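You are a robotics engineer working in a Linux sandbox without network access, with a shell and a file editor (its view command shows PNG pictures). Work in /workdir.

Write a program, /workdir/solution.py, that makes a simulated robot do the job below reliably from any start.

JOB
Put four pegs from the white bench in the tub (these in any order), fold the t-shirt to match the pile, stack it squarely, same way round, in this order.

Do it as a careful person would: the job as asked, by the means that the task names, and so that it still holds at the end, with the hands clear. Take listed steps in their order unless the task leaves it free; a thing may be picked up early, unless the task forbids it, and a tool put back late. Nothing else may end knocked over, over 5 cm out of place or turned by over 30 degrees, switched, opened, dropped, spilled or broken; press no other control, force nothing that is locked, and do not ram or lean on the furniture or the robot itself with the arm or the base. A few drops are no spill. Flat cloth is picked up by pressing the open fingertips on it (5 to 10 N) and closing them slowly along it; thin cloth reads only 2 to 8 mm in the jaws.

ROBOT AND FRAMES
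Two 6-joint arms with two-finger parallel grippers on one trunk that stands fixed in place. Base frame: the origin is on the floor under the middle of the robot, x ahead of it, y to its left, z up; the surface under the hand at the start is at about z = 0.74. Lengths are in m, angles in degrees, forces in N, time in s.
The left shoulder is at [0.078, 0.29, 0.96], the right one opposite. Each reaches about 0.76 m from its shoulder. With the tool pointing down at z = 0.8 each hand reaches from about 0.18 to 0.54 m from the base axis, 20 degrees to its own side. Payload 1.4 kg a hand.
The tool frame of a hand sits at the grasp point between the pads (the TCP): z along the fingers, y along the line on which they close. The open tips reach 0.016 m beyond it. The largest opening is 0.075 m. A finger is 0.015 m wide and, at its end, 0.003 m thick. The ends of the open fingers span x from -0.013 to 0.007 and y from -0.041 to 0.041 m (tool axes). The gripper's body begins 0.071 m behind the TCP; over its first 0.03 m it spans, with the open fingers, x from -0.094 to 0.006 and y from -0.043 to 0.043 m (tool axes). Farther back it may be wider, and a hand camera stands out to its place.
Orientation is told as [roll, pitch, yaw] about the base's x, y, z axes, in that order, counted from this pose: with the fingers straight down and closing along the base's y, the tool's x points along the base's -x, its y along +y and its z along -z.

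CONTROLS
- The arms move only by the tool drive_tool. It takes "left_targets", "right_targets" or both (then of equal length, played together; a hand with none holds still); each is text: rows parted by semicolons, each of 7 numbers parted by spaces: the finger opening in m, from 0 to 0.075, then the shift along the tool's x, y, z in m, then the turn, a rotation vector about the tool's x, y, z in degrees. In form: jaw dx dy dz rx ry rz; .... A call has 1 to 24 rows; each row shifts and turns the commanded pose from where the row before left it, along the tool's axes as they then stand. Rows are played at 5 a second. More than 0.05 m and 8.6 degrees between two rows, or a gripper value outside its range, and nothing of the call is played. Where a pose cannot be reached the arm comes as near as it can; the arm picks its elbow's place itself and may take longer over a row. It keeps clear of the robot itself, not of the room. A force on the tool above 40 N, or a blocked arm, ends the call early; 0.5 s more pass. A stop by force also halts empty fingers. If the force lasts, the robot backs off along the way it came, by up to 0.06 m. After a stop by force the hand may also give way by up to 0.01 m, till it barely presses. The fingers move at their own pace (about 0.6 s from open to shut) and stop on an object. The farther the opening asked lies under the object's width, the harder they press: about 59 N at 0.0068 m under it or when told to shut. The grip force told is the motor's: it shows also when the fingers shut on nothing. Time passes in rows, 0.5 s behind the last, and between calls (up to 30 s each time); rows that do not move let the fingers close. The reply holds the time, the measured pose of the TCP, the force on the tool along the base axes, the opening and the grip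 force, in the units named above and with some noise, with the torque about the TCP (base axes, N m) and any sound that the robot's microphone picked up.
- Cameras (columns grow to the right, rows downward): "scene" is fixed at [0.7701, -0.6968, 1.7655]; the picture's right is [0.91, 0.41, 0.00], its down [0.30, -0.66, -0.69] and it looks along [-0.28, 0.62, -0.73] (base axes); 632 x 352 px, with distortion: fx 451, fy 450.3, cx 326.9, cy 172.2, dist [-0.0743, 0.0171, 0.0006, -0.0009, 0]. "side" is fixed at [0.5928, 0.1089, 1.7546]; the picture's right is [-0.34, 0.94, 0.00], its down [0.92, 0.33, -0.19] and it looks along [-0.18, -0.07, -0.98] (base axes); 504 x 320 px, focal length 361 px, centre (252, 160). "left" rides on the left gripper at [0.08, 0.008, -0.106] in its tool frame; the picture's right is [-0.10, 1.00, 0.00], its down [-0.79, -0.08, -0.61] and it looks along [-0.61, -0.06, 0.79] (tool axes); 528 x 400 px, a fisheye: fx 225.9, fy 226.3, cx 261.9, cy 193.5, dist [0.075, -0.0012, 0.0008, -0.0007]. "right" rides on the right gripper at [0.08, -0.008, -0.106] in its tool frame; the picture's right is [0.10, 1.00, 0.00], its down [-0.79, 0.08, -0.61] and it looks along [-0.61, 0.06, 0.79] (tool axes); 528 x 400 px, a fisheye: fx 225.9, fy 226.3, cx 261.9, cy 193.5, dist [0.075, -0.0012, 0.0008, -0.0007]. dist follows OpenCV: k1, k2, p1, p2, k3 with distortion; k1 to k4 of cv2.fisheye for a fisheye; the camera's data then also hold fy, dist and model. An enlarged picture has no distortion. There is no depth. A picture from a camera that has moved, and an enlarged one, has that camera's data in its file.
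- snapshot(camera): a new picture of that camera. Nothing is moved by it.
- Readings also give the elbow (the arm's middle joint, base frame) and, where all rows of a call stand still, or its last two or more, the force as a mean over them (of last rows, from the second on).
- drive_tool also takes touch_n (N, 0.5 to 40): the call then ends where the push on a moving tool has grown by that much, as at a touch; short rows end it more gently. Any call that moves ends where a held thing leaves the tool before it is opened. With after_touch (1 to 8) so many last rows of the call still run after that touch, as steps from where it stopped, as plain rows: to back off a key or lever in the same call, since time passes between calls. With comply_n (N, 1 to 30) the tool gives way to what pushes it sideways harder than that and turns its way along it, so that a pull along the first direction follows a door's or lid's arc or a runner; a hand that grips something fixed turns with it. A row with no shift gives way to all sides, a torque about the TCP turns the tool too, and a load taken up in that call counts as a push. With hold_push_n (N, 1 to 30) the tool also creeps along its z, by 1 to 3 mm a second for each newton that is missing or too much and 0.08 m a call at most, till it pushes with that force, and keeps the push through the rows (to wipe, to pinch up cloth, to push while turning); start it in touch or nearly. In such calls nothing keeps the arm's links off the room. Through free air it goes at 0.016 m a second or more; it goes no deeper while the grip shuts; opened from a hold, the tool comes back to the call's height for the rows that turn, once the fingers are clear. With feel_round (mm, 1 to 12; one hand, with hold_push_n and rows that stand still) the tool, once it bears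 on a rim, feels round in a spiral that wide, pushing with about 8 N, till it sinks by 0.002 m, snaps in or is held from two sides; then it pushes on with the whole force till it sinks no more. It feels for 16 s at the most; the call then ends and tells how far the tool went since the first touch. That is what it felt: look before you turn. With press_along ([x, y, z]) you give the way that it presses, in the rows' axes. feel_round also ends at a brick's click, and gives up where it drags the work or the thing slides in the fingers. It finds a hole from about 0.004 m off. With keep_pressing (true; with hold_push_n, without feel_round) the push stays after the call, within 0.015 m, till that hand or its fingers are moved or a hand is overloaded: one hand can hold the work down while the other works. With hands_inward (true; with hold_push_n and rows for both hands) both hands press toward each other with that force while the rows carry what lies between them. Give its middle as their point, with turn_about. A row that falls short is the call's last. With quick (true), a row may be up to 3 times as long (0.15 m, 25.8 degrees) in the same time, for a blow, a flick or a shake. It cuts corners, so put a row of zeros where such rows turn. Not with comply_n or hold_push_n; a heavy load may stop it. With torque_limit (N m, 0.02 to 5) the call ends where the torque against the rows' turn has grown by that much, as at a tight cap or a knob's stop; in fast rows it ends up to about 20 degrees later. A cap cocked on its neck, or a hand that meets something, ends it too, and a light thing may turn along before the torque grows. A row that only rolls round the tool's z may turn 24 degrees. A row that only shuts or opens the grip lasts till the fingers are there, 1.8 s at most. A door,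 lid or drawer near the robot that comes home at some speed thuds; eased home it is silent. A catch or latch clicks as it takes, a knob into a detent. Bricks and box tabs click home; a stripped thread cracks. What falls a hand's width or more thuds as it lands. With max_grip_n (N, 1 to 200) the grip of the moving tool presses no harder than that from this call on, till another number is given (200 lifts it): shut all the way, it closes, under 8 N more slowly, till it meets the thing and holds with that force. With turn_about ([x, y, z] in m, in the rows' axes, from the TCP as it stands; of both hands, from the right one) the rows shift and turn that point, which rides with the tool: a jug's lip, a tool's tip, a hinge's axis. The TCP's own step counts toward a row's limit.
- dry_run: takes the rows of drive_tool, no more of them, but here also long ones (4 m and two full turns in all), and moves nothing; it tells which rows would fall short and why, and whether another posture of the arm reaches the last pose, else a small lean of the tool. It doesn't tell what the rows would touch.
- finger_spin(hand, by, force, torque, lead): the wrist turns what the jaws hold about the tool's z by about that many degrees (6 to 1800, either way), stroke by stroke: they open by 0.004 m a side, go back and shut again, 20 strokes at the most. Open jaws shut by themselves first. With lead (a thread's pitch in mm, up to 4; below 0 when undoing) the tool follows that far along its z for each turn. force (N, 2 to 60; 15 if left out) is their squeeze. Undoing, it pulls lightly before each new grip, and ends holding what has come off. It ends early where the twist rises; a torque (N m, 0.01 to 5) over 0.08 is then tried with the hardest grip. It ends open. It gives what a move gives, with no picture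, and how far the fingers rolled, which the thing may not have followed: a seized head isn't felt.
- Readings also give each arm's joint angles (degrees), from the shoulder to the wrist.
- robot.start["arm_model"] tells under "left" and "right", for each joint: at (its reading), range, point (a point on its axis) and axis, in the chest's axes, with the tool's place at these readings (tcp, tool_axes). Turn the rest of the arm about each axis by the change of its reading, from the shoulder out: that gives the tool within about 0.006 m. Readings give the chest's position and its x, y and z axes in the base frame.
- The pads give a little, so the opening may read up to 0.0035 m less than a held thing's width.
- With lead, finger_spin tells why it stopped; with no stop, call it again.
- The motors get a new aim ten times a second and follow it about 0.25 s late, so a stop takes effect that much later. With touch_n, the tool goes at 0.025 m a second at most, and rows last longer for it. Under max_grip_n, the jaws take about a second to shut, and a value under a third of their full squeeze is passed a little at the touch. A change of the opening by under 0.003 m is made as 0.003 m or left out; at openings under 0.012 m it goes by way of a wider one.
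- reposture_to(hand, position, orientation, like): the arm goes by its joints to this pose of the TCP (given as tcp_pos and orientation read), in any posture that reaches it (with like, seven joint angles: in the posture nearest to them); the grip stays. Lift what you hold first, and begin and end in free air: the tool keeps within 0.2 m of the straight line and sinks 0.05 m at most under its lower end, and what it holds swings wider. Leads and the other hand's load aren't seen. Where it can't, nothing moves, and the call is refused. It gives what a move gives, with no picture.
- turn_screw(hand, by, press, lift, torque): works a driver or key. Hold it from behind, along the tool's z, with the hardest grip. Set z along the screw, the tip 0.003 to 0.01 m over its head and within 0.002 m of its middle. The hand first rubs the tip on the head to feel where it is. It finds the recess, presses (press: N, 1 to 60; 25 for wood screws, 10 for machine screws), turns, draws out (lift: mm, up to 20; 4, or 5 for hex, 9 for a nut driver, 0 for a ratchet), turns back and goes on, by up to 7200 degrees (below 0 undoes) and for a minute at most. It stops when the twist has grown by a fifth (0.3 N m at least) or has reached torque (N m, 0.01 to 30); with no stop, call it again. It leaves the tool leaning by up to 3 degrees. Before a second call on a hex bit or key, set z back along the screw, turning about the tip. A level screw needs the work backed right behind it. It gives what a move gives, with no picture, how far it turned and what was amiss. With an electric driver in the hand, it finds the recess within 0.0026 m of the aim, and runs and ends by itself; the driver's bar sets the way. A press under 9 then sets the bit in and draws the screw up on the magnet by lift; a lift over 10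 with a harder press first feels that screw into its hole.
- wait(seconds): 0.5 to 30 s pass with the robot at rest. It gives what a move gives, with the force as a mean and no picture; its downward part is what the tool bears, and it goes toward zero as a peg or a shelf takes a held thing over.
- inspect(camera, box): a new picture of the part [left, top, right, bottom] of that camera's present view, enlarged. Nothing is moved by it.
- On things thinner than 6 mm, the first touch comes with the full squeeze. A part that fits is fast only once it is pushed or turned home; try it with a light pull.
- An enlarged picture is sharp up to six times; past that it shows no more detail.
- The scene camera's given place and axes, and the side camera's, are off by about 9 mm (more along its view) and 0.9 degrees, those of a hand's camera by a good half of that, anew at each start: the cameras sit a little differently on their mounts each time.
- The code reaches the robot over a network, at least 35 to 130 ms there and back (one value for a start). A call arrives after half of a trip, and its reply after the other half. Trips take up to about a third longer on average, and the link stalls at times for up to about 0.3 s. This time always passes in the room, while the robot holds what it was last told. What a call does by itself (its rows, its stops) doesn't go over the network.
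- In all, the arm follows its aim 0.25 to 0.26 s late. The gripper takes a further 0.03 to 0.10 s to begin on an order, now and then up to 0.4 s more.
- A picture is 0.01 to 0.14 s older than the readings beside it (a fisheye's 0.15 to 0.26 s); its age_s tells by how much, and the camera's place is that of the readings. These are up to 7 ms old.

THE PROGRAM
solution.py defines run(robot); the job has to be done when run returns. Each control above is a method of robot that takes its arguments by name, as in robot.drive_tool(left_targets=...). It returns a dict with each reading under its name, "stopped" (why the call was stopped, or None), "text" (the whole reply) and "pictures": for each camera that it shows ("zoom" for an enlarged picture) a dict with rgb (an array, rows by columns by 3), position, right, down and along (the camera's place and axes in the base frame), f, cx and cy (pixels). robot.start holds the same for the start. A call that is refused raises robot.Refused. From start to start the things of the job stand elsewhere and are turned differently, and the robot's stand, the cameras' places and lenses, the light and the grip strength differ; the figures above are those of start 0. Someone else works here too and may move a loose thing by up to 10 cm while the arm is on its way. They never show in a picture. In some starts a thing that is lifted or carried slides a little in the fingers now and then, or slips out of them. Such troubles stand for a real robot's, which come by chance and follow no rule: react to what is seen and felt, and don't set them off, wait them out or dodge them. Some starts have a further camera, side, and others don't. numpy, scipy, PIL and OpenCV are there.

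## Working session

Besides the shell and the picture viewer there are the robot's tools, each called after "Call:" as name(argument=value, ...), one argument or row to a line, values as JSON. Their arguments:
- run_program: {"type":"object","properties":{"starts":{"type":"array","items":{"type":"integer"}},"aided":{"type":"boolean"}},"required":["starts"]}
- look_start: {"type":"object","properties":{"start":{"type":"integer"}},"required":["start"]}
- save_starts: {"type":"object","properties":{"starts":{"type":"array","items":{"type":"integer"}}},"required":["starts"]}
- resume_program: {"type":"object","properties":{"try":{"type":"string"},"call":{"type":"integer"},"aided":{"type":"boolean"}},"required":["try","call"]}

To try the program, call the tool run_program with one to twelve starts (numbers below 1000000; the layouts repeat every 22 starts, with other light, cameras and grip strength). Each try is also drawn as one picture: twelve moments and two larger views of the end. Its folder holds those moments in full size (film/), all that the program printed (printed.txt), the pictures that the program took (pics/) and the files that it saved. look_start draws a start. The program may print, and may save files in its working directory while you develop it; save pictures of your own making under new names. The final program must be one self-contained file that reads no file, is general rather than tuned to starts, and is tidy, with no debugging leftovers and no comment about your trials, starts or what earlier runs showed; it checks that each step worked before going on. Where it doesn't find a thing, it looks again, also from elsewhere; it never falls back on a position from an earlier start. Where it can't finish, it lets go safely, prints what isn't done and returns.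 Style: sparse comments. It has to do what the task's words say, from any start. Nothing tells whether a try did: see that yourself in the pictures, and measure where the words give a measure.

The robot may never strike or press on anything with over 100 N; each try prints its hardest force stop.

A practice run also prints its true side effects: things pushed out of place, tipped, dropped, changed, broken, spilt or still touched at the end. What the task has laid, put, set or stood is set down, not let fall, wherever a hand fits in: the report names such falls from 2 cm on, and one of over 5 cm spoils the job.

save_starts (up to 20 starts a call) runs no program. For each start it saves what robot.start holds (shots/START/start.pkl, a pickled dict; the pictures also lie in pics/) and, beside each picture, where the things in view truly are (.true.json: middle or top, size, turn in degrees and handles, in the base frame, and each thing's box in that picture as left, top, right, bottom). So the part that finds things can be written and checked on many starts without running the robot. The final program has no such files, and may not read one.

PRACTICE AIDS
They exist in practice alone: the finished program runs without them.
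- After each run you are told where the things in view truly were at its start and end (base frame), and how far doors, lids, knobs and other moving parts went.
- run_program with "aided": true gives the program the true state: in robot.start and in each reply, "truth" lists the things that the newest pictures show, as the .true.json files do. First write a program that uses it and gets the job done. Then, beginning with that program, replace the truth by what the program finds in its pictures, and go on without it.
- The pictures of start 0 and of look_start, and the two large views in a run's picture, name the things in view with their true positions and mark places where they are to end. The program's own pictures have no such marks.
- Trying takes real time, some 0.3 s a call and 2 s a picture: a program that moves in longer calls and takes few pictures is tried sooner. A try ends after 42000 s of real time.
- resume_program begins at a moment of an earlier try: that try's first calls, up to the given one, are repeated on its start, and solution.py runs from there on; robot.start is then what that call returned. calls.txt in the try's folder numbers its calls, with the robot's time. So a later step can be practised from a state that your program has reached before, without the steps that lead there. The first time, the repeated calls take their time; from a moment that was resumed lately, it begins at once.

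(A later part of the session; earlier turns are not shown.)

```bash
cd /workdir && cat sim/pol.py sim/world.py && sed -n 1,200p sim/cloth.py | cut -c1-220
```

```text
# fast closed loop of the spreading policy on the bare rig
from t2 import *
import time
for _f in sorted(glob.glob('/workdir/src/[c-y]_*.py')): exec(compile(open(_f).read(),_f,'exec'))
def log(*a): pass
def draw(*a): pass
G=Grid((.08,-.5),(.95,.5),.003);BASE=np.array([[.06,.3],[.06,-.3]])
def mask(r):
    m=np.zeros(G.xy.shape[:2],np.uint8);P=((r.c.X[:,:2]-G.low)/G.step*8)[:,::-1].round().astype(np.int32)
    for t in r.c.T: cv2.fillConvexPoly(m,P[t],1,8,3)
    return filled(morph(m,cv2.MORPH_OPEN,1))
def go(r,pair,T,tw=None): r.move({h:(pair[i]+UP*TIP,r.cmd[h][1] if tw is None else facing(tw[i]+swivel(pair))) for i,h in enumerate(HANDS)},T)
def act(r,kind,pinches):
    pts=np.array([p.point for p in pinches])+r.rng.normal(0,.003,(2,2));out=np.array([p.outward for p in pinches]);tw=wrap(out-90-swivel(pts),180)
    pinch(r,{h:(pts[i]+.021*way(out[i]),tw[i]+swivel(pts)) for i,h in enumerate(HANDS)},.042);H=[r.held(h) for h in HANDS]
    if any(x is None for x in H): let(r);return None,H
    lane=.08 if kind=='side' else .02;span=min(norm(pts[0]-pts[1]),.316 if kind=='side' else .54)
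    go(r,at(pts,.84),.4,tw);go(r,abreast((pts.mean(0)+[.42,lane])/2,1.04,span,swivel(pts)/2),.6,tw);go(r,abreast([.42,lane],[1.29,1.205] if kind=='side' else 1.23,span),.6,tw);r.move({},.6)
    if kind=='side':
        c=max(r.near,.285);f=np.array([.135,.051]);y=lane+.107-np.array([0,span])
        for x,z,T in[([.69,.69],[1.28,1.195],.6),([.56,.57],[1.08,1.0],.85),([c-.01,c+.025],[.94,.86],1.15),([c-.042,c-.008],[.925,.845],.6),(c+.1*f,.752+f,.35),(c+.55*f,.755+.65*f,.4),(c+f-.008,.77+0*f,.45)]: go(r,np.c_[x,y,z],T)
        let(r);return None,H
    span=min(r.geo,.54);go(r,abreast([.42,lane],1.23,span),.5);r.move({},.5);e=max(r.near+.05,.3) if kind=='hem' else max(r.near+.025,.26)
    for x,z,T in((.69,1.21,.6),(.55,1.,.55),(e+.07,.82,.65),(e,.76,.4)): go(r,abreast([x,lane],z,span),T)
    let(r);return abreast([e,lane],0,span)[:,:2],H
def episode(seed,N=10):
    g=np.random.default_rng(seed);r=Rig(near=g.uniform(.15,.28),pile=((.5,-.6),0),seed=seed,c=g.uniform(.016,.023),mu=g.uniform(.35,.7))
    H=np.load('/workdir/sim/heaps.npy');X=H[seed%len(H)].astype(float);X[:,:2]=Frame((.47,-.1),g.uniform(0,360)).world(X[:,:2]-X[:,:2].mean(0));r.c.place(X);r.move({},.3)
    class B: body=None
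    S=Shirt(B);film=[]
    for k in range(N):
        sh=Shape(G,mask(r));im=r.c.picture(.005,(.17,.85,-.36,.38))
        if k and kind=='side' and matches(sh.outline,ONE_SIDE_IN,4)[0].score>1.1: film.append((im,'OK'));return k,film
        for kind,pair in S.choices(sh):
            pair=pair if kind=='side' or abs(swivel(pair))<90 else pair[::-1];P=[sh.pinch(c) for c in pair];pts=np.array([p.point for p in P])
            if abs(swivel(pts))<125 and(pts[:,0]>r.near+.012).all() and(norm(pts-BASE)<.675).all(): break
        cv2.polylines(im,[np.int32(([.85,.38]-pts)[:,::-1]/.005)],False,(0,255,255));film.append((im,'%d %s'%(seed,kind)));S.kind=kind;S.held,H=act(r,kind,P)
    return 99,film
if __name__=='__main__':
    from multiprocessing import Pool
    cv2.setNumThreads(0);R=Pool(2).map(episode,range(int(sys.argv[1]),int(sys.argv[2])),1);print([x[0] for x in R]);F=sum((x[1] for x in R),[]);mont([x[0] for x in F],13,'/workdir/v/a.png',[x[1] for x in F])
# stand-in worlds for the 22 layouts
from bot import *
def truth(s):
    T={}
    for f in glob.glob(f'/workdir/shots/{s}/pics/*.true.json'):
        for t in json.load(open(f))['things']: t.pop('box',None);T[json.dumps(t)]=t
    return list(T.values())
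NEAR={0:.27,1:.23,2:.2,4:.25,5:.14,6:.26,7:.16,8:.25,9:.22,10:.27,11:.14,12:.29,13:.12,14:.2,15:.27,16:.22,17:.26,18:.14,19:.21,20:.2,21:.16,3:.2}
PILE={16:(.416,-.532),11:(.468,-.615),14:(.479,-.642),17:(.461,-.575),18:(.396,-.473),12:(.55,-.46),0:(.6,-.6)}
def world(sid,seed=0,pegs=True,flat=None,**kw):
    T=truth(sid);rng=np.random.default_rng(seed+sid);L=sid%22
    b=Bot(sid,near=NEAR[L],pile=(PILE.get(L,(.48,-.56)),rng.uniform(-18,18)),seed=seed,left=.65 if L in(21,6,1,12,16) else .47,**kw)
    b.tub=[Frame(t['top'],t['yaw']) for t in T if t['name']=='peg tub'][0]
    if pegs: b.pegs=[Frame(t['centre'],t['yaw']) for t in T if t['name']=='peg']
    else: b.tub=Frame((.48,.39),0)
    b.setboxes();c=[t['centre'] for t in T if t['name']=='teal t-shirt'][0]
    H=np.load('/workdir/sim/heaps.npy');X=H[rng.integers(len(H))].astype(float);X[:,:2]=Frame(c,rng.uniform(0,360)).world(X[:,:2]-X[:,:2].mean(0));b.c.place(X);b.awake=.2
    if flat: b.c.flat(flat[:2],*flat[2:])
    return b
def heap(seed):
    r=Rig(near=.1,pile=((.5,-2),0),seed=seed);g=r.rng;r.c.flat((.55,0),g.uniform(0,360),g.choice([-1,1]));h='left';r.depth=2
    for k in range(12):
        p=r.c.X[g.integers(r.c.N),:2].astype(float);G=lambda p,z,j:{h:(at(p,z),DOWNWARD,j)}
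        r.move(G(p,.9,.04),.3);r.move({},.5);r.move(G(p,.752,.04),.3);r.move({},.4);r.move(G(p,.755,0),.7);r.move(G((.55,0),1.35,0),1.2);r.move({},.8)
        r.move({h:(at((.55,0),.84),facing(g.uniform(-170,170)),0)},1.2);r.move({},.3);r.move({h:(*r.cmd[h][:2],.04)},.3);r.move(G((.55,0),1.1,.04),.8)
        if k and np.ptp(r.c.X[:,:2],axis=0).max()<.25+.01*k: break
    return r.c.X[:,:3].copy()
if __name__=='__main__':
    from multiprocessing import Pool
    H=Pool(2).map(heap,range(24));np.save('/workdir/sim/heaps.npy',H);print([(np.ptp(X,axis=0)*100).round().astype(int).tolist() for X in H])
import numpy as np, cv2
from scipy.spatial import Delaunay
from scipy.sparse.csgraph import dijkstra
from scipy.sparse import coo_matrix
from jit import Mod
SRC='''
def vt():
    p=P[i0];a=P[i1];ab=P[i2]-a;ac=P[i3]-a;ap=p-a
    d1=dot(ab,ap);d2=dot(ac,ap);bb=dot(ab,ab);bc=dot(ab,ac);cc=dot(ac,ac)
    den=1.0/max(bb*cc-bc*bc,1e-14);s=(cc*d1-bc*d2)*den;t=(bb*d2-bc*d1)*den
    if s<0.0 or t<0.0 or s+t>1.0:
        s1=min(max(d1/bb,0.0),1.0);t2=min(max(d2/cc,0.0),1.0);ee_=bb+cc-bc-bc;g=d2-d1-bc+bb;t3=min(max(g/ee_,0.0),1.0)
        f1=s1*(s1*bb-d1-d1);f2=t2*(t2*cc-d2-d2);f3=bb-d1-d1+t3*(t3*ee_-g-g)
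        if f1<=f2 and f1<=f3: s=s1;t=0.0
        elif f2<=f3: s=0.0;t=t2
        else: s=1.0-t3;t=t3
    d=ap-ab*s-ac*t;w0=1.0;w1=s+t-1.0;w2=-s;w3=-t;inner=1
def ee():
    a=P[i0];ab=P[i1]-a;p=P[i2];ac=P[i3]-p;ap=a-p
    bb=dot(ab,ab);cc=dot(ac,ac);bc=dot(ab,ac);d1=dot(ab,ap);d2=dot(ac,ap)
    s=min(max((bc*d2-d1*cc)/max(bb*cc-bc*bc,1e-13),0.0),1.0);t=min(max((bc*s+d2)/cc,0.0),1.0);s=min(max((bc*t-d1)/bb,0.0),1.0)
    d=ap+ab*s-ac*t;w0=1.0-s;w1=s;w2=t-1.0;w3=-t;inner=0
    if min(min(s,t),1.0-max(s,t))>0.04: inner=1
def add():
    if dot(d,d)<REACH2 and nc<MAXC:
        C[nc,0]=i0;C[nc,1]=i1;C[nc,2]=i2;C[nc,3]=i3;NEXT[nc]=0;nc+=1
def broad():
    nc=0
    for i in range(N):
        k=0;q=P[i];B0[i]=q
        for j in range(N):
            r=P[j]-q
            if not anyless(NEARV,abs(r)):
                if dot(r,r)<NEAR2 and k<400: NB[i,k]=j;k+=1
        NN[i]=k
    for i in range(NT):
        LO[i]=min(P[T[i,0]],min(P[T[i,1]],P[T[i,2]]))-REACH;HI[i]=max(P[T[i,0]],max(P[T[i,1]],P[T[i,2]]))+REACH
    for i0 in range(N):
        q=P[i0]
        for k in range(NN[i0]):
            j=NB[i0,k]
            for m in range(TS[j],TS[j+1]):
                if anyless(q,LO[m])|anyless(HI[m],q): continue
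                i1=T[m,0];i2=T[m,1];i3=T[m,2]
                if i0!=i1 and i0!=i2 and i0!=i3: vt();add()
    nvt=nc
    for i in range(NE):
        LO[i]=min(P[E[i,0]],P[E[i,1]]);HI[i]=max(P[E[i,0]],P[E[i,1]])+REACH
    for i in range(NE):
        i0=E[i,0];i1=E[i,1];lo=LO[i];hi=HI[i]
        for k in range(NN[i0]):
            j=NB[i0,k]
            if j<=i0 or j==i1: continue
            for m in range(ES[j],ES[j+1]):
                if anyless(hi,LO[m])|anyless(HI[m],lo): continue
                i2=j;i3=E[m,1]
                if i3!=i1: ee();add()
def narrow():
    na=0
    for c in range(nc):
        if NEXT[c]>tick: continue
        i0=C[c,0];i1=C[c,1];i2=C[c,2];i3=C[c,3]
        if c<nvt: vt()
        else: ee()
        l=sqrt(dot(d,d))+1e-9;r=V[i0]*w0+V[i1]*w1+V[i2]*w2+V[i3]*w3;sp=sqrt(dot(r,r))*h
        if l>TH+0.0007+sp*2.0:
            NEXT[c]=tick+int((l-TH)/(sp+0.00025));continue
        if inner==0:
            NEXT[c]=tick+min(int(0.002/(sp+0.0002)),8);continue
        w=w0*w0*W[i0]+w1*w1*W[i1]+w2*w2*W[i2]+w3*w3*W[i3]
        if w<0.25: continue
        A[na]=c;AN[na]=d/l;AW[na]=w0*EX+w1*EY+w2*EZ+w3*EW;AI[na]=1.0/w;AT[na]=min(l+0.0002,TH);na+=1
def contacts():
    for k in range(na):
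        c=A[k];i0=C[c,0];i1=C[c,1];i2=C[c,2];i3=C[c,3];w=AW[k];w0=w.x;w1=w.y;w2=w.z;w3=w.w;n=AN[k]
        d=X[i0]*w0+X[i1]*w1+X[i2]*w2+X[i3]*w3;pen=AT[k]-dot(d,n)
        if pen<=0.0: continue
        r=d-(P[i0]*w0+P[i1]*w1+P[i2]*w2+P[i3]*w3);r=r-n*dot(r,n)
        q=(n*pen-r*min(mu*pen/sqrt(dot(r,r)+1e-20),1.0))*AI[k]
        X[i0]+=q*w0*W[i0];X[i1]+=q*w1*W[i1];X[i2]+=q*w2*W[i2];X[i3]+=q*w3*W[i3]
def push():
    r=x-P[i];r=r-n*dot(r,n);x=x+n*pen-r*min(fr*pen/sqrt(dot(r,r)+1e-20),1.0)
def world():
    for i in range(N):
        if W[i]==0.0: continue
        x=X[i]
        for j in range(ncap):
            a=CAP[j,0];r=x-a
            if anyless(CAPV,abs(r)): continue
            ab=CAP[j,1];s=min(max(dot(r,ab)/dot(ab,ab),0.0),1.0);r=r-ab*s;l=sqrt(dot(r,r))+1e-9;pen=CAP[j,2].x+CAP[j,2].y*s-l
            if pen>0.0: x=x+r*(min(pen,0.0006)/l)
        for j in range(nbox):
            r=x-BOX[j,0];hi=BOX[j,3]
            if r.z>hi.z: continue
            q=dot(r,BOX[j,1])*EX+dot(r,BOX[j,2])*EY+r*EZ;g=hi-abs(q)
            if anyless(g,ZERO): continue
            fr=BOX[j,4]
            if g.z<=min(g.x,g.y): pen=g.z;n=EZ*(q.z/abs(q.z))
            elif g.x<g.y: pen=g.x;n=BOX[j,1]*(q.x/abs(q.x));fr=0.1
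            else: pen=g.y;n=BOX[j,2]*(q.y/abs(q.y));fr=0.1
            push();TOUCH[j]+=1
        X[i]=x
def edges():
    for k in range(NE):
        i0=EO[k,0];i1=EO[k,1];d=X[i1]-X[i0];l=sqrt(dot(d,d))+1e-9;g=l-EL[k];w0=W[i0];w1=W[i1]
        d=d*(max(g,g*soft)/(l*(w0+w1+alpha)));X[i0]+=d*w0;X[i1]-=d*w1
def pins():
    for k in range(npin):
        i0=PV[k,0];i1=PV[k,1];i2=PV[k,2];w=PB[k];w0=w.x;w1=w.y;w2=w.z
        q=(PC[k]-X[i0]*w0-X[i1]*w1-X[i2]*w2)/dot(w,w);X[i0]+=q*w0;X[i1]+=q*w1;X[i2]+=q*w2
def step():
    for it in range(nstep):
        for k in range(npin): PC[k]+=(PG[k]-PC[k])/float(nstep-it)
        far=0.0
        for i in range(N):
            x=X[i];P[i]=x;r=x-B0[i];far=max(far,dot(r,r))
            if W[i]==0.0: X[i]=x+(G[i]-x)/float(nstep-it)
            else:
                v=V[i];n=NRM[i];s=dot(v,n);v=(v-n*(s*abs(s)*drag*h)-EZ*9.81*h)*(1.0-damp*h);X[i]=x+v*h*min(2.0/sqrt(dot(v,v)+1e-9),1.0)
        if (tick&1)==0:
            if tick>=fresh+60 or (far>MOVE2 and tick>=fresh+10): broad();fresh=tick
            narrow()
        for k in range(NH):
            i0=H[k,0];i1=H[k,1];i2=H[k,2];i3=H[k,3];w=HK[k];w0=w.x;w1=w.y;w2=w.z;w3=w.w;x=X[i0]
            q=((X[i1]-x)*w1+(X[i2]-x)*w2+(X[i3]-x)*w3)*bend+(V[i0]*w0+V[i1]*w1+V[i2]*w2+V[i3]*w3)*visc
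            X[i0]-=q*w0*W[i0];X[i1]-=q*w1*W[i1];X[i2]-=q*w2*W[i2];X[i3]-=q*w3*W[i3]
        pins();edges();pins();edges();pins();world();contacts();world();contacts();world()
        for i in range(N): V[i]=(X[i]-P[i])/h
        tick+=1
def raster():
    for m in range(nrt):
        i0=RT[m,0];i1=RT[m,1];i2=RT[m,2];a=RP[i0];ab=RP[i1]-a;ac=RP[i2]-a;lo=min(a,min(RP[i1],RP[i2]));hi=max(a,max(RP[i1],RP[i2]))
        den=ab.x*ac.y-ab.y*ac.x
        if lo.x<-5000.0 or abs(den)<1e-6: continue
        for j in range(max(int(lo.y)+1,0),min(int(hi.y)+1,rh)):
            for i in range(max(int(lo.x)+1,0),min(int(hi.x)+1,rw)):
                d1=float(i)-a.x;d2=float(j)-a.y;s=(d1*ac.y-d2*ac.x)/den;t=(d2*ab.x-d1*ab.y)/den
                if min(min(s,t),1.0-s-t)<-0.0001: continue
                l=a.z+ab.z*s+ac.z*t;k=j*rw+i
                if l<ZB[k]: ZB[k]=l;ID[k]=m;AB[k]=RA[i0]*(1.0-s-t)+RA[i1]*s+RA[i2]*t
'''
def mesh(sp=.025):
    half=[(0,.46,0),(.177,.46,1),(.175,.197,1),(.211,.208,0),(.269,.116,1),(.151,.041,1),(.055,0,0),(.03,.016,0),(0,.02,0)]
    B=[]
    for k,(a,b) in enumerate(zip(half,half[1:])):
        n=max(1,round(np.hypot(a[0]-b[0],a[1]-b[1])/sp))
        for i in range(n): B.append((a[0]+(b[0]-a[0])*i/n,a[1]+(b[1]-a[1])*i/n,a[2] or(i==0 and k>0 and half[k-1][2])))
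    B=np.array(B+[half[-1]]+[(-u,d,s) for u,d,s in B[:0:-1]],float);poly=B[:,:2].astype(np.float32)
    I=[((i+j%2/2)*sp,.46-j*sp*.866) for j in range(30) for i in range(-15,15)];I=[p for p in I if cv2.pointPolygonTest(poly,p,True)>.48*sp]
    U=np.vstack([B[:,:2],I]);T=Delaunay(U).simplices;cr=lambda a,b:a[...,0]*b[...,1]-a[...,1]*b[...,0]
    T=np.array([t for t in T if cv2.pointPolygonTest(poly,tuple(U[t].mean(0)),True)>.0012])
    seam=np.r_[B[:,2]>0,np.zeros(len(I),bool)];twin=np.arange(len(U));twin[~seam]=len(U)+np.arange((~seam).sum())
    face=np.r_[np.where(seam,0,1),-np.ones((~seam).sum())];TB=twin[T][:,::-1];TB=TB[(TB>=len(U)).any(1)]
    return np.vstack([U,U[~seam]]),np.vstack([T,TB]),face,np.r_[np.ones(len(T),bool),np.zeros(len(TB),bool)]
class Cloth:
    def __init__(s,c=.015,mu=.7,soft=.01,sp=.025,drag=1.5,damp=5.,alpha=.2):
        s.U,T,s.face,front=mesh(sp);U=s.U;N=s.N=len(U)
        T=np.array([np.roll(t,-t.argmin()) for t in T]);o=np.argsort(T[:,0],kind='stable');T=s.T=T[o];s.front=front[o]
        ed={}
        for t,f in zip(T,s.front):
            for k in range(3): ed.setdefault(tuple(sorted((t[k],t[k-1]))),[]).append((t[k-2],f))
        E=s.E=np.array(sorted(ed));H=[];K=[]
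        area=lambda a,b,c:abs(np.linalg.det([U[b]-U[a],U[c]-U[a]]))/2
        cot=lambda a,b,c:(U[b]-U[a])@(U[c]-U[a])/(2*area(a,b,c))
        for(a,b),o in ed.items():
            for f in(0,1):
                w=[v for v,g in o if g==f]
                if len(w)==2:
                    p,q=w;k=np.array([cot(b,a,p)+cot(b,a,q),cot(a,b,p)+cot(a,b,q),-cot(a,b,p)-cot(b,a,p),-cot(a,b,q)-cot(b,a,q)])
                    H.append((a,b,p,q));K.append(k/np.sqrt(area(a,b,p)+area(a,b,q)))
        m=s.m=Mod();f,i=np.float32,np.int32;MC=200000;A=m.array
        for k in('X','P','V','G','B0','NRM'): setattr(s,k,A(k,N,f,1))
        s.W=A('W',N,f);s.W[:]=1;A('T',T.shape,i)[:]=T;A('E',E.shape,i)[:]=E;A('NB',(N,400),i);A('NN',N,i)
        rng=np.random.default_rng(0);EO=E[rng.permutation(len(E))];A('EO',E.shape,i)[:]=EO;A('EL',len(E),f)[:]=np.linalg.norm(U[EO[:,0]]-U[EO[:,1]],axis=1)
        A('TS',N+1,i)[:]=np.searchsorted(T[:,0],np.arange(N+1));A('ES',N+1,i)[:]=np.searchsorted(E[:,0],np.arange(N+1))
        o=rng.permutation(len(H));A('H',(len(H),4),i)[:]=np.array(H)[o];A('HK',len(H),f,1)[:]=np.array(K)[o];A('LO',len(E),f,1);A('HI',len(E),f,1)
        A('C',(MC,4),i);A('NEXT',MC,i);A('A',MC,i);A('AN',MC,f,1);A('AW',MC,f,1);A('AI',MC,f);A('AT',MC,f)
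        s.PV=A('PV',(64,3),i);s.PB=A('PB',64,f,1);s.PC=A('PC',64,f,1);s.PG=A('PG',64,f,1)
        s.CAP=A('CAP',(16,3),f,1);s.BOX=A('BOX',(8,5),f,1);s.TOUCH=A('TOUCH',8,i)
        s.RT=A('RT',(20000,3),i);s.RP=A('RP',20000,f,1);s.RA=A('RA',20000,f,1);s.ZB=A('ZB',700000,f);s.ID=A('ID',700000,i);s.AB=A('AB',700000,f,1)
        s.h=h=.001;av=sum(area(*t) for t in T)/N
        m.set(npin=0,i0=0,i1=0,i2=0,i3=0,nc=0,tick=0,fresh=-99,nstep=1,ncap=0,nbox=0,h=h,mu=float(mu),soft=float(soft),alpha=float(alpha),drag=float(drag),damp=float(damp),x=0.,fr=0.,nrt=0,rh=0,rw=0,bend=c**3*9.81/av*h*h
        R=.009
        m.compile(SRC,N=N,NT=len(T),NE=len(E),NH=len(H),MAXC=MC,TH=.0025,REACH=R,REACH2=R*R,MOVE2=.004**2,NEARV=.056,NEAR2=.056**2,CAPV=.13,ZERO=0.,
                  EX=(1.,0.,0.,0.),EY=(0.,1.,0.,0.),EZ=(0.,0.,1.,0.),EW=(0.,0.,0.,1.))
        D=np.linalg.norm(U[:,None]-U,axis=2);s.geo=dijkstra(np.where((D<.06)&(s.face[:,None]*s.face>=0),D,0))
    def boxes(s,L):
        for k,(c,yaw,half,mu) in enumerate(L):
            a=np.radians(yaw);s.BOX[k,:4,:3]=[c,[np.cos(a),np.sin(a),0],[-np.sin(a),np.cos(a),0],np.array(half)+.0012];s.BOX[k,4]=mu
        s.m.set(nbox=len(L))
    def place(s,X): s.X[:,:3]=X;s.V[:]=0;s.W[:]=1;s.m.set(fresh=-99,tick=0)
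    def flat(s,xy,yaw,up=1,z=.746):
        a=np.radians(yaw);ax=np.array([np.cos(a),np.sin(a)]);side=np.array([ax[1],-ax[0]])*up
        s.place(np.c_[np.array(xy)+s.U[:,:1]*side+(.23-s.U[:,1:])*ax,z+.002*s.face*up])
    def normals(s):
        X=s.X[:,:3];n=np.cross(X[s.T[:,1]]-X[s.T[:,0]],X[s.T[:,2]]-X[s.T[:,0]])*np.where(s.front,1,-1)[:,None]
        N=np.stack([np.bincount(s.T.ravel(),np.repeat(n[:,k],3),s.N) for k in range(3)],1);return N/(np.linalg.norm(N,axis=1,keepdims=True)+1e-12)
    def run(s,n):
        s.NRM[:,:3]=s.normals();s.m.set(nstep=n);s.m.step()
    def draw(s,pix,depth,attr,T,w,h):
```

```bash
cd /workdir && for s in 0 2 6 7 8 10 11 12 14 16 17 19; do echo -n "$s: "; grep -E "choice|FAIL|one side |strip|packet|END" runs/014_start$s/log.txt | grep -v "None$" | awk '{ if ($4=="choice") printf "%s ",$5; else if ($4=="FAIL") printf "F(%s) ",$7; else printf "[%s] ",$4 }'; echo; done; head -c 600 runs/014_start11/calls.txt; ls runs/014_start11
```

```text
0: any any hem F(was) hem side any hem F(missed) hem F(was) hem side [END] 
2: any F(missed) any hem F(missed) hem side side F(missed) any any side F(was) side [one] side [one] F(missed) [one] F(missed) [one] F(missed) [one] F(missed) [one] F(missed) [END] 
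6: any hem side hem F(was) hem any hem F(missed) hem hem F(was) hem F(was) side F(was) side any any any F(missed) any F(missed) [END] 
7: any F(was) any hem side hem F(was) any any any any any any hem side side [one] F(missed) side [END] 
8: any any hem any side side F(missed) side F(missed) hem hem hem [END] 
10: F(was) any F(missed) any any any F(was) hem F(was) hem F(was) hem F(was) hem F(was) hem F(was) hem hem side F(missed) side F(missed) any F(missed) any F(missed) any [END] 
11: F(missed) any F(missed) any any any any side F(was) hem side any side F(was) side [one] side [one] [strip] [packet] [packet] [END] 
12: any F(was) any any any any side side [one] F(missed) [one] F(missed) any side [one] side side [one] side [one] [strip] [END] 
14: any hem any side F(was) side [one] [strip] [packet] [packet] [END] 
16: any F(missed) any any any F(was) any any any F(was) any any any F(missed) hem F(was) any any hem side [one] [END] 
17: F(missed) F(missed) F(missed) any hem side F(was) hem side F(was) side F(was) side F(was) side side F(was) any side [one] side [one] F(missed) [one] F(missed) [one] F(missed) [one] F(missed) [END] 
19: F(has) any F(missed) any F(missed) any any F(was) any any hem F(was) side hem hem F(missed) any hem side F(was) hem hem hem [END] 
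1 2.0 s drive_tool
2 2.1 s snapshot
3 2.2 s snapshot
4 2.3 s snapshot
5 2.4 s snapshot
6 5.7 s drive_tool
7 5.8 s snapshot
8 8.4 s drive_tool
9 8.5 s snapshot
10 10.7 s drive_tool
11 10.8 s snapshot
12 13.4 s drive_tool
13 13.6 s snapshot
14 16.2 s drive_tool
15 16.3 s snapshot
16 18.7 s drive_tool
17 18.8 s snapshot
18 22.5 s drive_tool
19 22.6 s snapshot
20 25.2 s drive_tool
21 25.3 s snapshot
22 27.7 s drive_tool
23 27.8 s snapshot
24 30.2 s drive_tool
25 30.3 s snapshot
26 32.7 s drive_tool
27 32.9 s snapshot
28 35.3 s drive_tool
29 35.4 s snapshot
30 38.4 s drive_tool
31 38.5 s snapshot
3calls.txt
film
film.png
log.txt
pics
printed.txt
rec.pkl
solution.py
state.pkl
steps.pkl
```

```bash
cd /workdir && cat runs/014_start*/log.txt | grep -E "FAIL" | sed 's/.*FAIL//' | sed 's/[0-9]\+/N/g' | sort | uniq -c | sort -rn; cat runs/014_start*/log.txt | grep -E "  >" | sed 's/.*  >//' | sed 's/[0-9.]\+/N/g; s/left\|right/H/g' | cut -c1-130 | sort | uniq -c | sort -rn | head -30; cat sim/t2.py | head -30
```

```text
     32  the fingers missed the cloth
     13  a movement was stopped (out of reach)
      8  a movement was stopped (stopped in row N (left hand): the force on the tool passed its limit at N N (the readings are from after the stop); the commanded pose is now the measured one)
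      5  a movement was stopped (stopped in row N (right hand): the force on the tool passed its limit at N N (the readings are from after the stop); the commanded pose is now the measured one)
      4  the fingers missed the peg
      2  a movement was stopped (stopped in row N (right hand): the arm was blocked; the commanded pose is now the measured one)
      2  a movement was stopped (stopped in row N (left hand): the held thing left the tool; the commanded pose is now the measured one)
      1  the tub has moved
      1  a movement was stopped (stopped in row N (left hand): the arm was blocked; the commanded pose is now the measured one)
     13  stopped in row N (H hand): the force on the tool passed its limit at N N (the readings are from after the stop); the commanded po
     13  H hand out of reach, approached as far as the arm can: row N (row N: the arm would meet the robot's body; short by N m and N degr
     13  H hand out of reach, approached as far as the arm can: row N (row N: the arm would meet the other arm; short by N m and N degrees
      4  the H forearm leant on something, up to N N
      3  stopped in row N (H hand): the arm was blocked; the commanded pose is now the measured one
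      2  stopped in row N (H hand): the held thing H the tool; the commanded pose is now the measured one
      1  heard: thud, thud
      1  H hand out of reach, approached as far as the arm can: row N (row N: joint N at its end (N is at the shoulder); short by N m and 
from bot import *
def pinch(r,P,jaw=.04):
    g=lambda z,j:{h:(at(p,z),facing(a),j) for h,(p,a) in P.items()}
    r.move(g(.85,jaw),.3);r.move({},.5);r.move(g(.75,jaw),.3);r.move({},.5);r.move(g(.755,0),.8)
def path(r,P,secs):
    n=len(next(iter(P.values())))
    for i in range(n): r.move({h:(np.array(p[i][:3]),r.cmd[h][1] if len(p[i])<4 else facing(p[i][3])) for h,p in P.items()},secs/n)
def let(r):
    r.move({},.4);H=[h for h in HANDS if r.pin[h]];r.move({h:(*r.cmd[h][:2],.04) for h in H},.4);r.move({h:(r.cmd[h][0]+UP*.3,r.cmd[h][1]) for h in H},1)
def arc(a,b,hgt,z=.775,n=12):
    s=np.linspace(0,np.pi,n+1)[1:];k=(1-np.cos(s))/2;return np.c_[a+(b-a)*k[:,None],.758+(z-.758)*k+hgt*np.sin(s)]
if __name__=='__main__':
    r=Rig();r.c.flat((.55,0),90,-1);r.move({},.5);r.snap();F=Frame((.55,.23),-90)
    for sg in(-1,1):
        A={'left':F.world([.105,sg*.225]),'right':F.world([.45,sg*.167])}
        pinch(r,{'left':(A['left'],-sg*32),'right':(A['right'],sg*45)})
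        B={'left':F.world([.105,sg*(.215-.225+.012)]),'right':F.world([.45,sg*(.215-.167+.012)])}
        path(r,{h:arc(A[h],B[h],.3*norm(A[h]-B[h])) for h in A},2);r.snap();let(r);r.snap()
    np.save('/workdir/tmp/strip.npy',r.c.X[:,:3]);X=r.c.X[:,:3].copy()
    for hg in(.06,.11,.17):
        r.c.place(X);a=F.world([.03,0]);pinch(r,{'right':(a,0)});P=arc(a,F.world([.44,0]),hg)
        path(r,{'right':P[:7]},1.7);r.snap(tilt=70);path(r,{'right':P[7:]},1.3);let(r);r.snap(str(hg));print(r.score(Frame(F.world([.345,0]),-90)))
        np.save('/workdir/tmp/packet%d.npy'%(hg*100),r.c.X[:,:3])
    r.show(cols=5)
```

```bash
cd /workdir && cat src/d_see.py
```

```text
# ---------------------------------------------------------------- seeing

COLOURS = {
    "cloth": lambda r, g, b: (g > 1.3 * r + 0.015) & (b > 1.2 * r) & (g > 0.78 * b),
    "red": lambda r, g, b: (r > 1.55 * g + 0.03) & (r > 1.5 * b) & (g - b < 0.33 * (r - g)),
    "yellow": lambda r, g, b: (b < 0.58 * g - 0.012) & (g > 0.62 * r) & (r > 0.95 * g),
    "ochre": lambda r, g, b: (b < 0.8 * g - 0.012) & (r > 0.92 * g) & (r < 1.3 * g) & (g > 0.35),
    "floor": lambda r, g, b: (r > 1.2 * g + 0.01) & (g > 1.12 * b),
    "white": lambda r, g, b: (g > 0.4) & (r < 1.2 * g) & (g < 1.15 * r) & (g < 1.3 * b) & (b < 1.2 * g),
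}
MARK_HEIGHT = {"peg": BENCH + 0.008, "tub": BENCH + 0.028, "print": BENCH + 0.04}

Mark = namedtuple("Mark", "kind frame ray")
Outline = namedtuple("Outline", "points normals")
Match = namedtuple("Match", "score frame found")


class Grid:
    """A metric raster over a part of the bench."""

    def __init__(self, low, high, step):
        self.low, self.step = np.array(low, float), step
        self.xy = np.dstack(np.meshgrid(*(np.arange(a, b, step) for a, b in zip(low, high)), indexing="ij"))

    def sample(self, image, points):
        cells = np.moveaxis((np.asarray(points) - self.low) / self.step, -1, 0)
        return ndimage.map_coordinates(image.astype(np.float32), cells.reshape(2, -1), order=1).reshape(cells.shape[1:])

    def within(self, frame, half):
        return (abs(frame.local(self.xy)) < half).all(-1)

    def blobs(self, mask, least):
        """The connected parts of a mask that have at least this area, the largest first."""
        _, labels, stats, _ = cv2.connectedComponentsWithStats(mask.astype(np.uint8))
        areas = stats[:, cv2.CC_STAT_AREA] * self.step ** 2
        return [labels == k for k in np.argsort(-areas) if k and areas[k] >= least]

    def outline(self, mask):
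        rings = cv2.findContours(mask.astype(np.uint8), cv2.RETR_EXTERNAL, cv2.CHAIN_APPROX_NONE)[0]
        ring = self.low + max(rings, key=len)[:, 0, ::-1] * self.step
        points, normals = outline_of(ndimage.gaussian_filter1d(ring, 1, axis=0, mode="wrap"))
        return Outline(points + normals * self.step / 2, normals)


def morph(mask, operation, cells):
    disc = cv2.getStructuringElement(cv2.MORPH_ELLIPSE, (2 * cells + 1,) * 2)
    return cv2.morphologyEx(mask.astype(np.uint8), operation, disc) > 0


def filled(mask, convex=False):
    solid = np.zeros(mask.shape, np.uint8)
    for ring in cv2.findContours(mask.astype(np.uint8), cv2.RETR_EXTERNAL, cv2.CHAIN_APPROX_SIMPLE)[0]:
        cv2.fillPoly(solid, [cv2.convexHull(ring) if convex else ring], 1)
    return solid > 0


def box_of(points):
    """The least rectangle round the points: a frame along its length, and its size."""
    centre, size, angle = cv2.minAreaRect(np.float32(points))
    return Frame(centre, angle + 90 * (size[0] < size[1])), np.sort(size)[::-1]


def corners_of(half):
    return np.array([[1, 1], [-1, 1], [-1, -1], [1, -1]]) * half


def outline_of(polygon):
    """Points a centimetre apart along a closed line, anticlockwise, with outward normals."""
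    ring = np.vstack([polygon, polygon[:1]])
    if cv2.contourArea(np.float32(ring), True) < 0:
        ring = ring[::-1]
    along = np.r_[0, np.cumsum(norm(np.diff(ring, axis=0)))]
    marks = np.linspace(0, along[-1], max(int(along[-1] / 0.01), 4), endpoint=False)
    points = np.c_[np.interp(marks, along, ring[:, 0]), np.interp(marks, along, ring[:, 1])]
    return Outline(points, way(heading(np.roll(points, -1, 0) - np.roll(points, 1, 0)) - 90))


def settle(outline, shape, frame):
    """Slides a shape onto those stretches of an outline that nearly agree with it."""
    tree = cKDTree(np.c_[shape.points, 0.02 * shape.normals])
    for reach in (0.03, 0.022, 0.016, 0.014, 0.014):
        points = frame.local(outline.points)
        gap, near = tree.query(np.c_[points, 0.02 * outline.normals @ frame.axes.T])
        normals, weight = shape.normals[near], np.maximum(1 - (gap / reach) ** 2, 0)
        slope = np.c_[normals, points[:, 0] * normals[:, 1] - points[:, 1] * normals[:, 0]] * weight[:, None]
        miss = ((points - shape.points[near]) * normals).sum(1)
        step = np.linalg.solve(slope.T @ slope + np.diag([0.3, 0.3, 0.01]), slope.T @ (miss * weight))
        frame = Frame(frame.world(step[:2]), frame.yaw + np.degrees(step[2]))
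    ring = np.float32(shape.points)
    beyond = sum(cv2.pointPolygonTest(ring, point, True) < -0.018 for point in points.tolist())
    seen = cKDTree(np.c_[points, 0.02 * outline.normals @ frame.axes.T]).query(tree.data)[0] < 0.017
    return Match(0.01 * (np.maximum(1 - (gap / 0.02) ** 2, 0).sum() - 0.5 * beyond), frame, seen)


def matches(outline, shape, count=8):
    """The best ways to lay a shape on an outline, by letting edges of like direction vote."""
    centre, middle = outline.points.mean(0), shape.points.mean(0)
    turns = np.round((heading(outline.normals)[:, None] - heading(shape.normals)) / 4).astype(int)
    turns = (turns[..., None] + np.arange(-2, 3)) % 90
    turned = np.array([Frame((0, 0), 4 * k).world(shape.points - middle) for k in range(90)])
    cells = (outline.points - centre)[:, None, None] - turned[turns, np.arange(len(shape.points))[:, None]]
    cells = np.round(cells / 0.01).astype(int) + 32
    keep = ((cells >= 0) & (cells < 64)).all(-1)
    votes = np.bincount((turns * 4096 + cells[..., 0] * 64 + cells[..., 1])[keep], minlength=90 * 4096)
    votes = cv2.blur(votes.reshape(-1, 64).astype(np.float32), (3, 3)).reshape(90, 64, 64)
    found = []
    for _ in range(count):
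        k, i, j = np.unravel_index(votes.argmax(), votes.shape)
        votes[np.arange(k - 3, k + 4) % 90, max(i - 5, 0):i + 6, max(j - 5, 0):j + 6] = 0
        guess = Frame(centre + 0.01 * np.array([i - 32, j - 32]), 4 * k)
        found.append(settle(outline, shape, Frame(guess.world(-middle), guess.yaw)))
    return sorted(found, key=lambda match: -match.score)


class Sight(View):
    """A picture together with the arms' posture, sorted into colours."""

    def __init__(self, picture, name, body):
        super().__init__(picture, name)
        self.joints, self.jaws = {h: body.joints(h) for h in HANDS}, {h: body.width(h) for h in HANDS}
        pos, axes = body.reading(name) if name in HANDS else (np.zeros(3), np.eye(3))
        self.mount = axes.T @ (self.pos - pos), axes.T @ self.axes
        self.seat = name, name in HANDS and abs(self.joints[name] - PARK).max() < 4
        self.masks = {}
        patch = self.project(at(Grid((0.3, -0.65), (0.8, 0.4), 0.02).xy, BENCH))
        patch = self.rgb[tuple(patch[self.inside(patch)].astype(int).T[::-1])]
        patch = patch if len(patch) > 20 else self.rgb[::8, ::8].reshape(-1, 3)
        white = np.median(patch[patch.min(1) >= np.percentile(patch.min(1), 80)], 0)
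        self.colour = np.moveaxis(self.rgb / np.float32(np.maximum(white, 1)), -1, 0)
        self.masks["clear"] = self.unhidden(body)

    def unhidden(self, body):
        """Where neither an arm nor the trunk is in the way."""
        clear = np.ones(self.rgb.shape[:2], np.float32)
        ring = way(np.arange(0, 360, 30))
        edge = outline_of(corners_of(TRUNK_HALF)).points
        shapes = [np.vstack([at(edge, TRUNK_TOP - 0.01), at(edge, TRUNK_TOP - 0.05)])]
        for hand in HANDS:
            balls = body.arm[hand].balls(self.joints[hand], self.jaws[hand])
            if hand == self.name:
                pos, axes = body.reading(hand)
                side = np.array([[0.005, 0.022], [0.034, -0.05], [0.022, -0.1], [0, -0.15]]) + [self.jaws[hand] / 2, 0]
                edge = outline_of(np.vstack([side, side[::-1] * [-1, 1]])).points
                shapes.append(pos + 0.006 * axes[:, 0] + edge @ axes[:, 1:].T)
                balls = balls[:9]
            for ball in balls:
                ray = unit(ball[:3] - self.pos)
                across = unit(np.cross(ray, [0.6, 0.8, 0.01]))
                shapes.append(ball[:3] + (ball[3] + 0.015) * ring @ [across, np.cross(ray, across)])
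        for pixels in map(self.project, shapes):
            pixels = pixels[pixels[:, 0] > -9e3]
            if len(pixels) > 2:
                cv2.fillConvexPoly(clear, cv2.convexHull(np.int32(pixels)), 0)
        return clear

    def mask(self, colour):
        if colour not in self.masks:
            if colour == "garment":
                mask = filled(morph(self.mask("cloth"), cv2.MORPH_CLOSE, 1))
            elif colour == "tub":
                mask = filled(morph(self.mask("yellow"), cv2.MORPH_CLOSE, 2), convex=True)
            elif colour == "print":
                mask = self.mask("ochre") * filled(morph(self.mask("cloth"), cv2.MORPH_CLOSE, 2), convex=True)
            elif colour == "peg":
                mask = self.mask("red") > self.mask("tub")
            else:
                mask = COLOURS[colour](*self.colour)
            self.masks[colour] = mask.astype(np.float32)
        return self.masks[colour]

    def map(self, colours, grid, z):
        """These masks as they fall on the grid at height z."""
        pixels = self.project(at(grid.xy, z)).astype(np.float32)
        return [cv2.remap(self.mask(colour), pixels, None, cv2.INTER_LINEAR) for colour in colours]

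    def marks(self, kinds=tuple(MARK_HEIGHT)):
        """The pegs, the tub and the yellow of a shirt's print, where they are wholly in view."""
        found = []
        for kind in kinds:
            mask = morph(self.mask(kind), cv2.MORPH_CLOSE, 2).astype(np.uint8)
            for ring in cv2.findContours(mask, cv2.RETR_EXTERNAL, cv2.CHAIN_APPROX_NONE)[0]:
                ring = ring[:, 0]
                if len(ring) < 14 or not self.inside(ring, 2).all() or not self.mask("clear")[tuple(ring.T[::-1])].all():
                    continue
                hull = self.ground(cv2.convexHull(ring)[:, 0], MARK_HEIGHT[kind])
                box, (length, width) = box_of(hull)
                fits = {"peg": 0.05 < length < 0.115 and 0.007 < width < 0.048,
                        "tub": 0.11 < length < 0.22 and 0.085 < width < 0.19,
                        "print": 0.09 < length < 0.18 and 0.018 < width < 0.06}[kind]
                if fits and 0.1 < box.origin[0] < 0.9 and abs(box.origin[1]) < 0.8 \
                        and self.local_rays(ring)[:, 2].min() > 0.52:
                    mass = cv2.moments(np.float32(hull * 1000))
                    centre = np.array([mass["m10"], mass["m01"]]) / mass["m00"] / 1000
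                    yaw = heading([mass["mu20"] - mass["mu02"], 2 * mass["mu11"]]) / 2
                    found.append(Mark(kind, Frame(centre, yaw), unit(at(centre, MARK_HEIGHT[kind]) - self.pos) @ self.axes))
        return found


def footprint(sights, colour, grid, heights, unseen=0.0):
    """How surely each cell has the colour at all these heights; steep views count the most."""
    total, weights = unseen * 1e-6, 1e-6
    for sight in sights:
        shown, clear = np.min([sight.map((colour, "clear"), grid, z) for z in heights], 0)
        slant = ((grid.xy - sight.pos[:2]) ** 2).sum(-1) / (sight.pos[2] - BENCH) ** 2
        weight = (clear > 0.99) / (0.15 + slant)
        total, weights = total + shown * weight, weights + weight
    return total / weights


class Eyes:
    """Takes pictures, and works out from shared marks where the cameras and the hands truly are."""

    def __init__(self, body):
        self.body = body
        self.cameras = [name for name in ("side", "scene") + HANDS if name in body.now["pictures"]]
        self.errors = {}

    def camera_pose(self, name, joints, mount, error):
        pos, axes = self.body.arm[name].forward(joints) if name in HANDS else (np.zeros(3), np.eye(3))
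        return pos + axes @ (mount[0] + error[3:]), axes @ mount[1] @ turn(error[:3])

    def correct(self, sight):
        error = self.errors.get(sight.seat, np.zeros(6))
        sight.pos, sight.axes = self.camera_pose(sight.name, sight.joints.get(sight.name), sight.mount, error)
        return sight

    def look(self, name):
        reply = self.body.robot.snapshot(camera=name)
        self.body.now = {**self.body.now, **reply}
        keep(name, self.body.now)  #DEV
        return self.correct(Sight(reply["pictures"][name], name, self.body))

    def overview(self):
        return [self.look(name) for name in self.cameras]

    def viewpoints(self, sight, marks, count):
        """Unlike working postures of one arm from which its camera sees many of the marks."""
        hand, arm, dice = sight.name, self.body.arm[sight.name], np.random.default_rng(0)
        pos = dice.uniform([0.25, -0.2, 0.88], [0.65, 0.35, 1.1], (1500, 3)) * [1, SIGN[hand], 1]
        out = arm.bearing(pos)
        axes = facing(out + dice.uniform(-100, 100, 1500), dice.uniform(0, 55, 1500), out + dice.normal(0, 25, 1500))
        joints, room = arm.solve(pos, axes)
        clear = np.minimum(*self.body.gaps({hand: joints}, self.body.jaw)[hand]).min(1)
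        joints = joints[(room.min(1) > 8) & (clear > 0.045)]
        pos, axes = self.camera_pose(hand, joints, sight.mount, np.zeros(6))
        lines = (marks - pos[:, None]) @ axes
        x, y, z = np.moveaxis(unit(lines), -1, 0)
        worth = (((z > 0.66) & (y > -0.62) & (y < 0.5 * abs(x) - 0.28)) / np.sqrt(norm(lines))).sum(1) + 0.01
        chosen, novelty = [], np.full(len(joints), 90.0)
        for _ in range(count):
            chosen.append(joints[np.argmax(worth * novelty ** 2)])
            novelty = np.minimum(novelty, norm(joints - chosen[-1]))
        return sorted(chosen, key=lambda q: -q[5])

    def pair_marks(self, sights, reach):
        """Tells which marks in these pictures are the same thing."""
        things, sightings = [], []
        for sight in sights:
            marks = sight.marks()
            shifts = [xy - m.frame.origin for m in marks for kind, xy in things if kind == m.kind]
            shifts = np.array([shift for shift in shifts if norm(shift) < reach] or [np.zeros(2)])
            agreement = np.maximum(0.035 - norm(shifts[:, None] - shifts), 0).sum(1)
            shift = shifts[np.argmax(agreement - 0.1 * norm(shifts))]
            for mark in marks:
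                gaps = [norm(xy - mark.frame.origin - shift) + (kind != mark.kind) for kind, xy in things]
                number = int(np.argmin(gaps + [0.045]))
                if number == len(things):
                    things.append((mark.kind, mark.frame.origin + shift))
                sightings.append((sight, number, mark.ray))
        return things, sightings

    def calibrate(self, sights):
        """Fits the joints' offsets, the cameras' seats and the marks' places to all sightings at once."""
        for reach in (0.1, 0.02):
            things, sightings = self.pair_marks(sights, reach)
            if len(sightings) < len(things) + 6:
                raise Failure("too few things are in view to calibrate on")
            groups = {}
            for sight, number, ray in sightings:
                groups.setdefault(sight.seat, []).append((sight, sight.joints.get(sight.name, 0), number, ray))
            groups = {seat: [np.array(column) for column in zip(*rows)] for seat, rows in groups.items()}
            places = np.array([at(xy, MARK_HEIGHT[kind]) for kind, xy in things])
            spread = np.concatenate([[1.0, 1.4, 1.6, 2.1, 1.4, 2.1] * 2]
                                    + [np.repeat([0.4, 0.003] if name in HANDS else [0.55, 0.007], 3) for name, _ in groups]
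                                    + [[0.05, 0.05, 0.001 if kind == "peg" else 0.004] for kind, _ in things])

            def misfit(x):
                bias, errors, shifts = np.split(x * spread, [12, 12 + 6 * len(groups)])
                self.errors = dict(zip(groups, errors.reshape(-1, 6)))
                for hand, offsets in zip(HANDS, bias.reshape(2, 6)):
                    self.body.arm[hand].bias = offsets
                parts = [x]
                for seat, (seen_in, joints, numbers, rays) in groups.items():
                    pos, axes = self.camera_pose(seat[0], joints, seen_in[0].mount, self.errors[seat])
                    lines = (places + shifts.reshape(-1, 3))[numbers] - pos
                    blur = np.array([0.001 if things[k][0] == "peg" else 0.003 for k in numbers])
                    miss = (unit(lines) - apply(axes, rays)) / np.hypot(0.002, blur / norm(lines))[:, None]
                    parts.append((miss / (1 + (miss ** 2).sum(1, keepdims=True) / 9) ** 0.35).ravel())
                return np.concatenate(parts)

            misfit(optimize.least_squares(misfit, np.zeros(len(spread)), max_nfev=60).x)
            for sight in sights:
                self.correct(sight)
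```

```bash
cd /workdir && for s in 0 2 6 7 8 10 11 12 14 16 17 19; do grep -v -E "truth|seen|match" runs/014_start$s/log.txt | grep -B1 -A1 -E "> .*(other arm|blocked|leant|left the tool)" | sed 's/hand out of reach, approached as far as the arm can//' | cut -c1-150 | sed "s/^/$s /" | grep -v FAIL; done | grep -v " --$" | head -70
```

```text
0 [111 162s 1279] choice any [[0.5636, 0.2291], [0.3109, 0.173]] 4.0741
0 [112 182s 2223]   > the right forearm leant on something, up to 22 N
0 [112 182s 2223] pinched [[0.5836, 0.2447, 0.7468], [0.3069, 0.1966, 0.7482]] [0.0031, 0.0041] [5.6, 5.5]
0 [123 196s 2653] choice hem [[0.573, 0.2019], [0.2742, 0.135]] 1.7993
0 [124 199s 2659]   > the left forearm leant on something, up to 15 N
0 [124 199s 2659]   > stopped in row 8 (right hand): the arm was blocked; the commanded pose is now the measured one
6 [127 178s 2125] choice hem [[0.593, 0.2137], [0.3444, 0.178]] 2.4261
6 [128 182s 2137]   > right : row 13 (row 13: the arm would meet the other arm; short by 0.069 m and 9.0 degrees)
7 [112 144s 430] choice any [[0.3367, -0.1197], [0.5214, -0.1867]] 1.6625
7 [114 149s 441]   > right : row 2 (row 2: the arm would meet the other arm; short by 0.004 m and 1.0 degrees)
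7 [159 221s 2576] pinched [[0.3347, 0.1651, 0.7428], [0.3335, -0.0921, 0.7411]] [0.0019, 0.0043] [11.0, 10.2]
7 [160 223s 2633]   > stopped in row 4 (left hand): the held thing left the tool; the commanded pose is now the measured one
10 [85 111s 354] tub gripped [0.428 0.305 0.771] 0.0025 [0.4 1.2 1.1]
10 [86 114s 364]   > stopped in row 12 (left hand): the held thing left the tool; the commanded pose is now the measured one
14 [175 287s 4149] strip [0.399 0.043] 90.0 [0.218 0.099] 0.0116 0.9592
14 [176 299s 4624]   > the right forearm leant on something, up to 5 N
14 [176 299s 4624] pinched [[0.4982, -0.1558, 0.7511], [0.3197, -0.1444, 0.7424]] [0.0031, 0.0036] [3.7, 8.1]
17 [145 206s 1931] choice side [[0.644, 0.204], [0.292, 0.1636]] 4.1578
17 [146 209s 1940]   > left : row 7 (row 7: the arm would meet the other arm; short by 0.036 m and 4.0 degrees)
17 [146 209s 1940]   > right : row 7 (row 7: the arm would meet the other arm; short by 0.024 m and 3.0 degrees)
17 [166 236s 2472] choice side [[0.6657, 0.2053], [0.316, 0.1753]] 4.7225
17 [167 239s 2481]   > left : row 7 (row 7: the arm would meet the other arm; short by 0.029 m and 3.0 degrees)
17 [167 239s 2481]   > right : row 7 (row 7: the arm would meet the other arm; short by 0.02 m and 3.0 degrees)
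17 [176 249s 2515] choice side [[0.6639, 0.206], [0.3136, 0.1745]] 6.0136
17 [177 252s 2520]   > left : row 7 (row 7: the arm would meet the other arm; short by 0.027 m and 3.0 degrees)
17 [177 252s 2520]   > right : row 7 (row 7: the arm would meet the other arm; short by 0.024 m and 3.0 degrees)
17 [186 261s 2556] choice side [[0.6638, 0.2061], [0.3137, 0.1747]] 5.9464
17 [187 264s 2563]   > left : row 7 (row 7: the arm would meet the other arm; short by 0.011 m and 1.0 degrees)
19 [134 192s 1764] choice any [[0.2918, -0.0794], [0.5965, -0.1449]] 1.9783
19 [135 195s 1771]   > the right forearm leant on something, up to 29 N
19 [135 195s 1771]   > stopped in row 8 (right hand): the arm was blocked; the commanded pose is now the measured one
19 [229 362s 5901] choice side [[0.6565, 0.2055], [0.3061, 0.1738]] 4.3193
19 [230 366s 5912]   > stopped in row 13 (left hand): the arm was blocked; the commanded pose is now the measured one
19 [231 368s 5917]   > right : row 4 (row 4: the arm would meet the other arm; short by 0.003 m and 0.0 degrees)
19 [232 369s 5920]   > right : row 1 (row 1: the arm would meet the other arm; short by 0.07 m and 10.0 degrees)
19 [233 370s 5923]   > right : row 1 (row 1: the arm would meet the other arm; short by 0.069 m and 10.0 degrees)
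19 [234 370s 5926]   > right : row 1 (row 1: the arm would meet the other arm; short by 0.07 m and 10.0 degrees)
19 [240 374s 5941] choice side [[0.6548, 0.2066], [0.3031, 0.1722]] None
```

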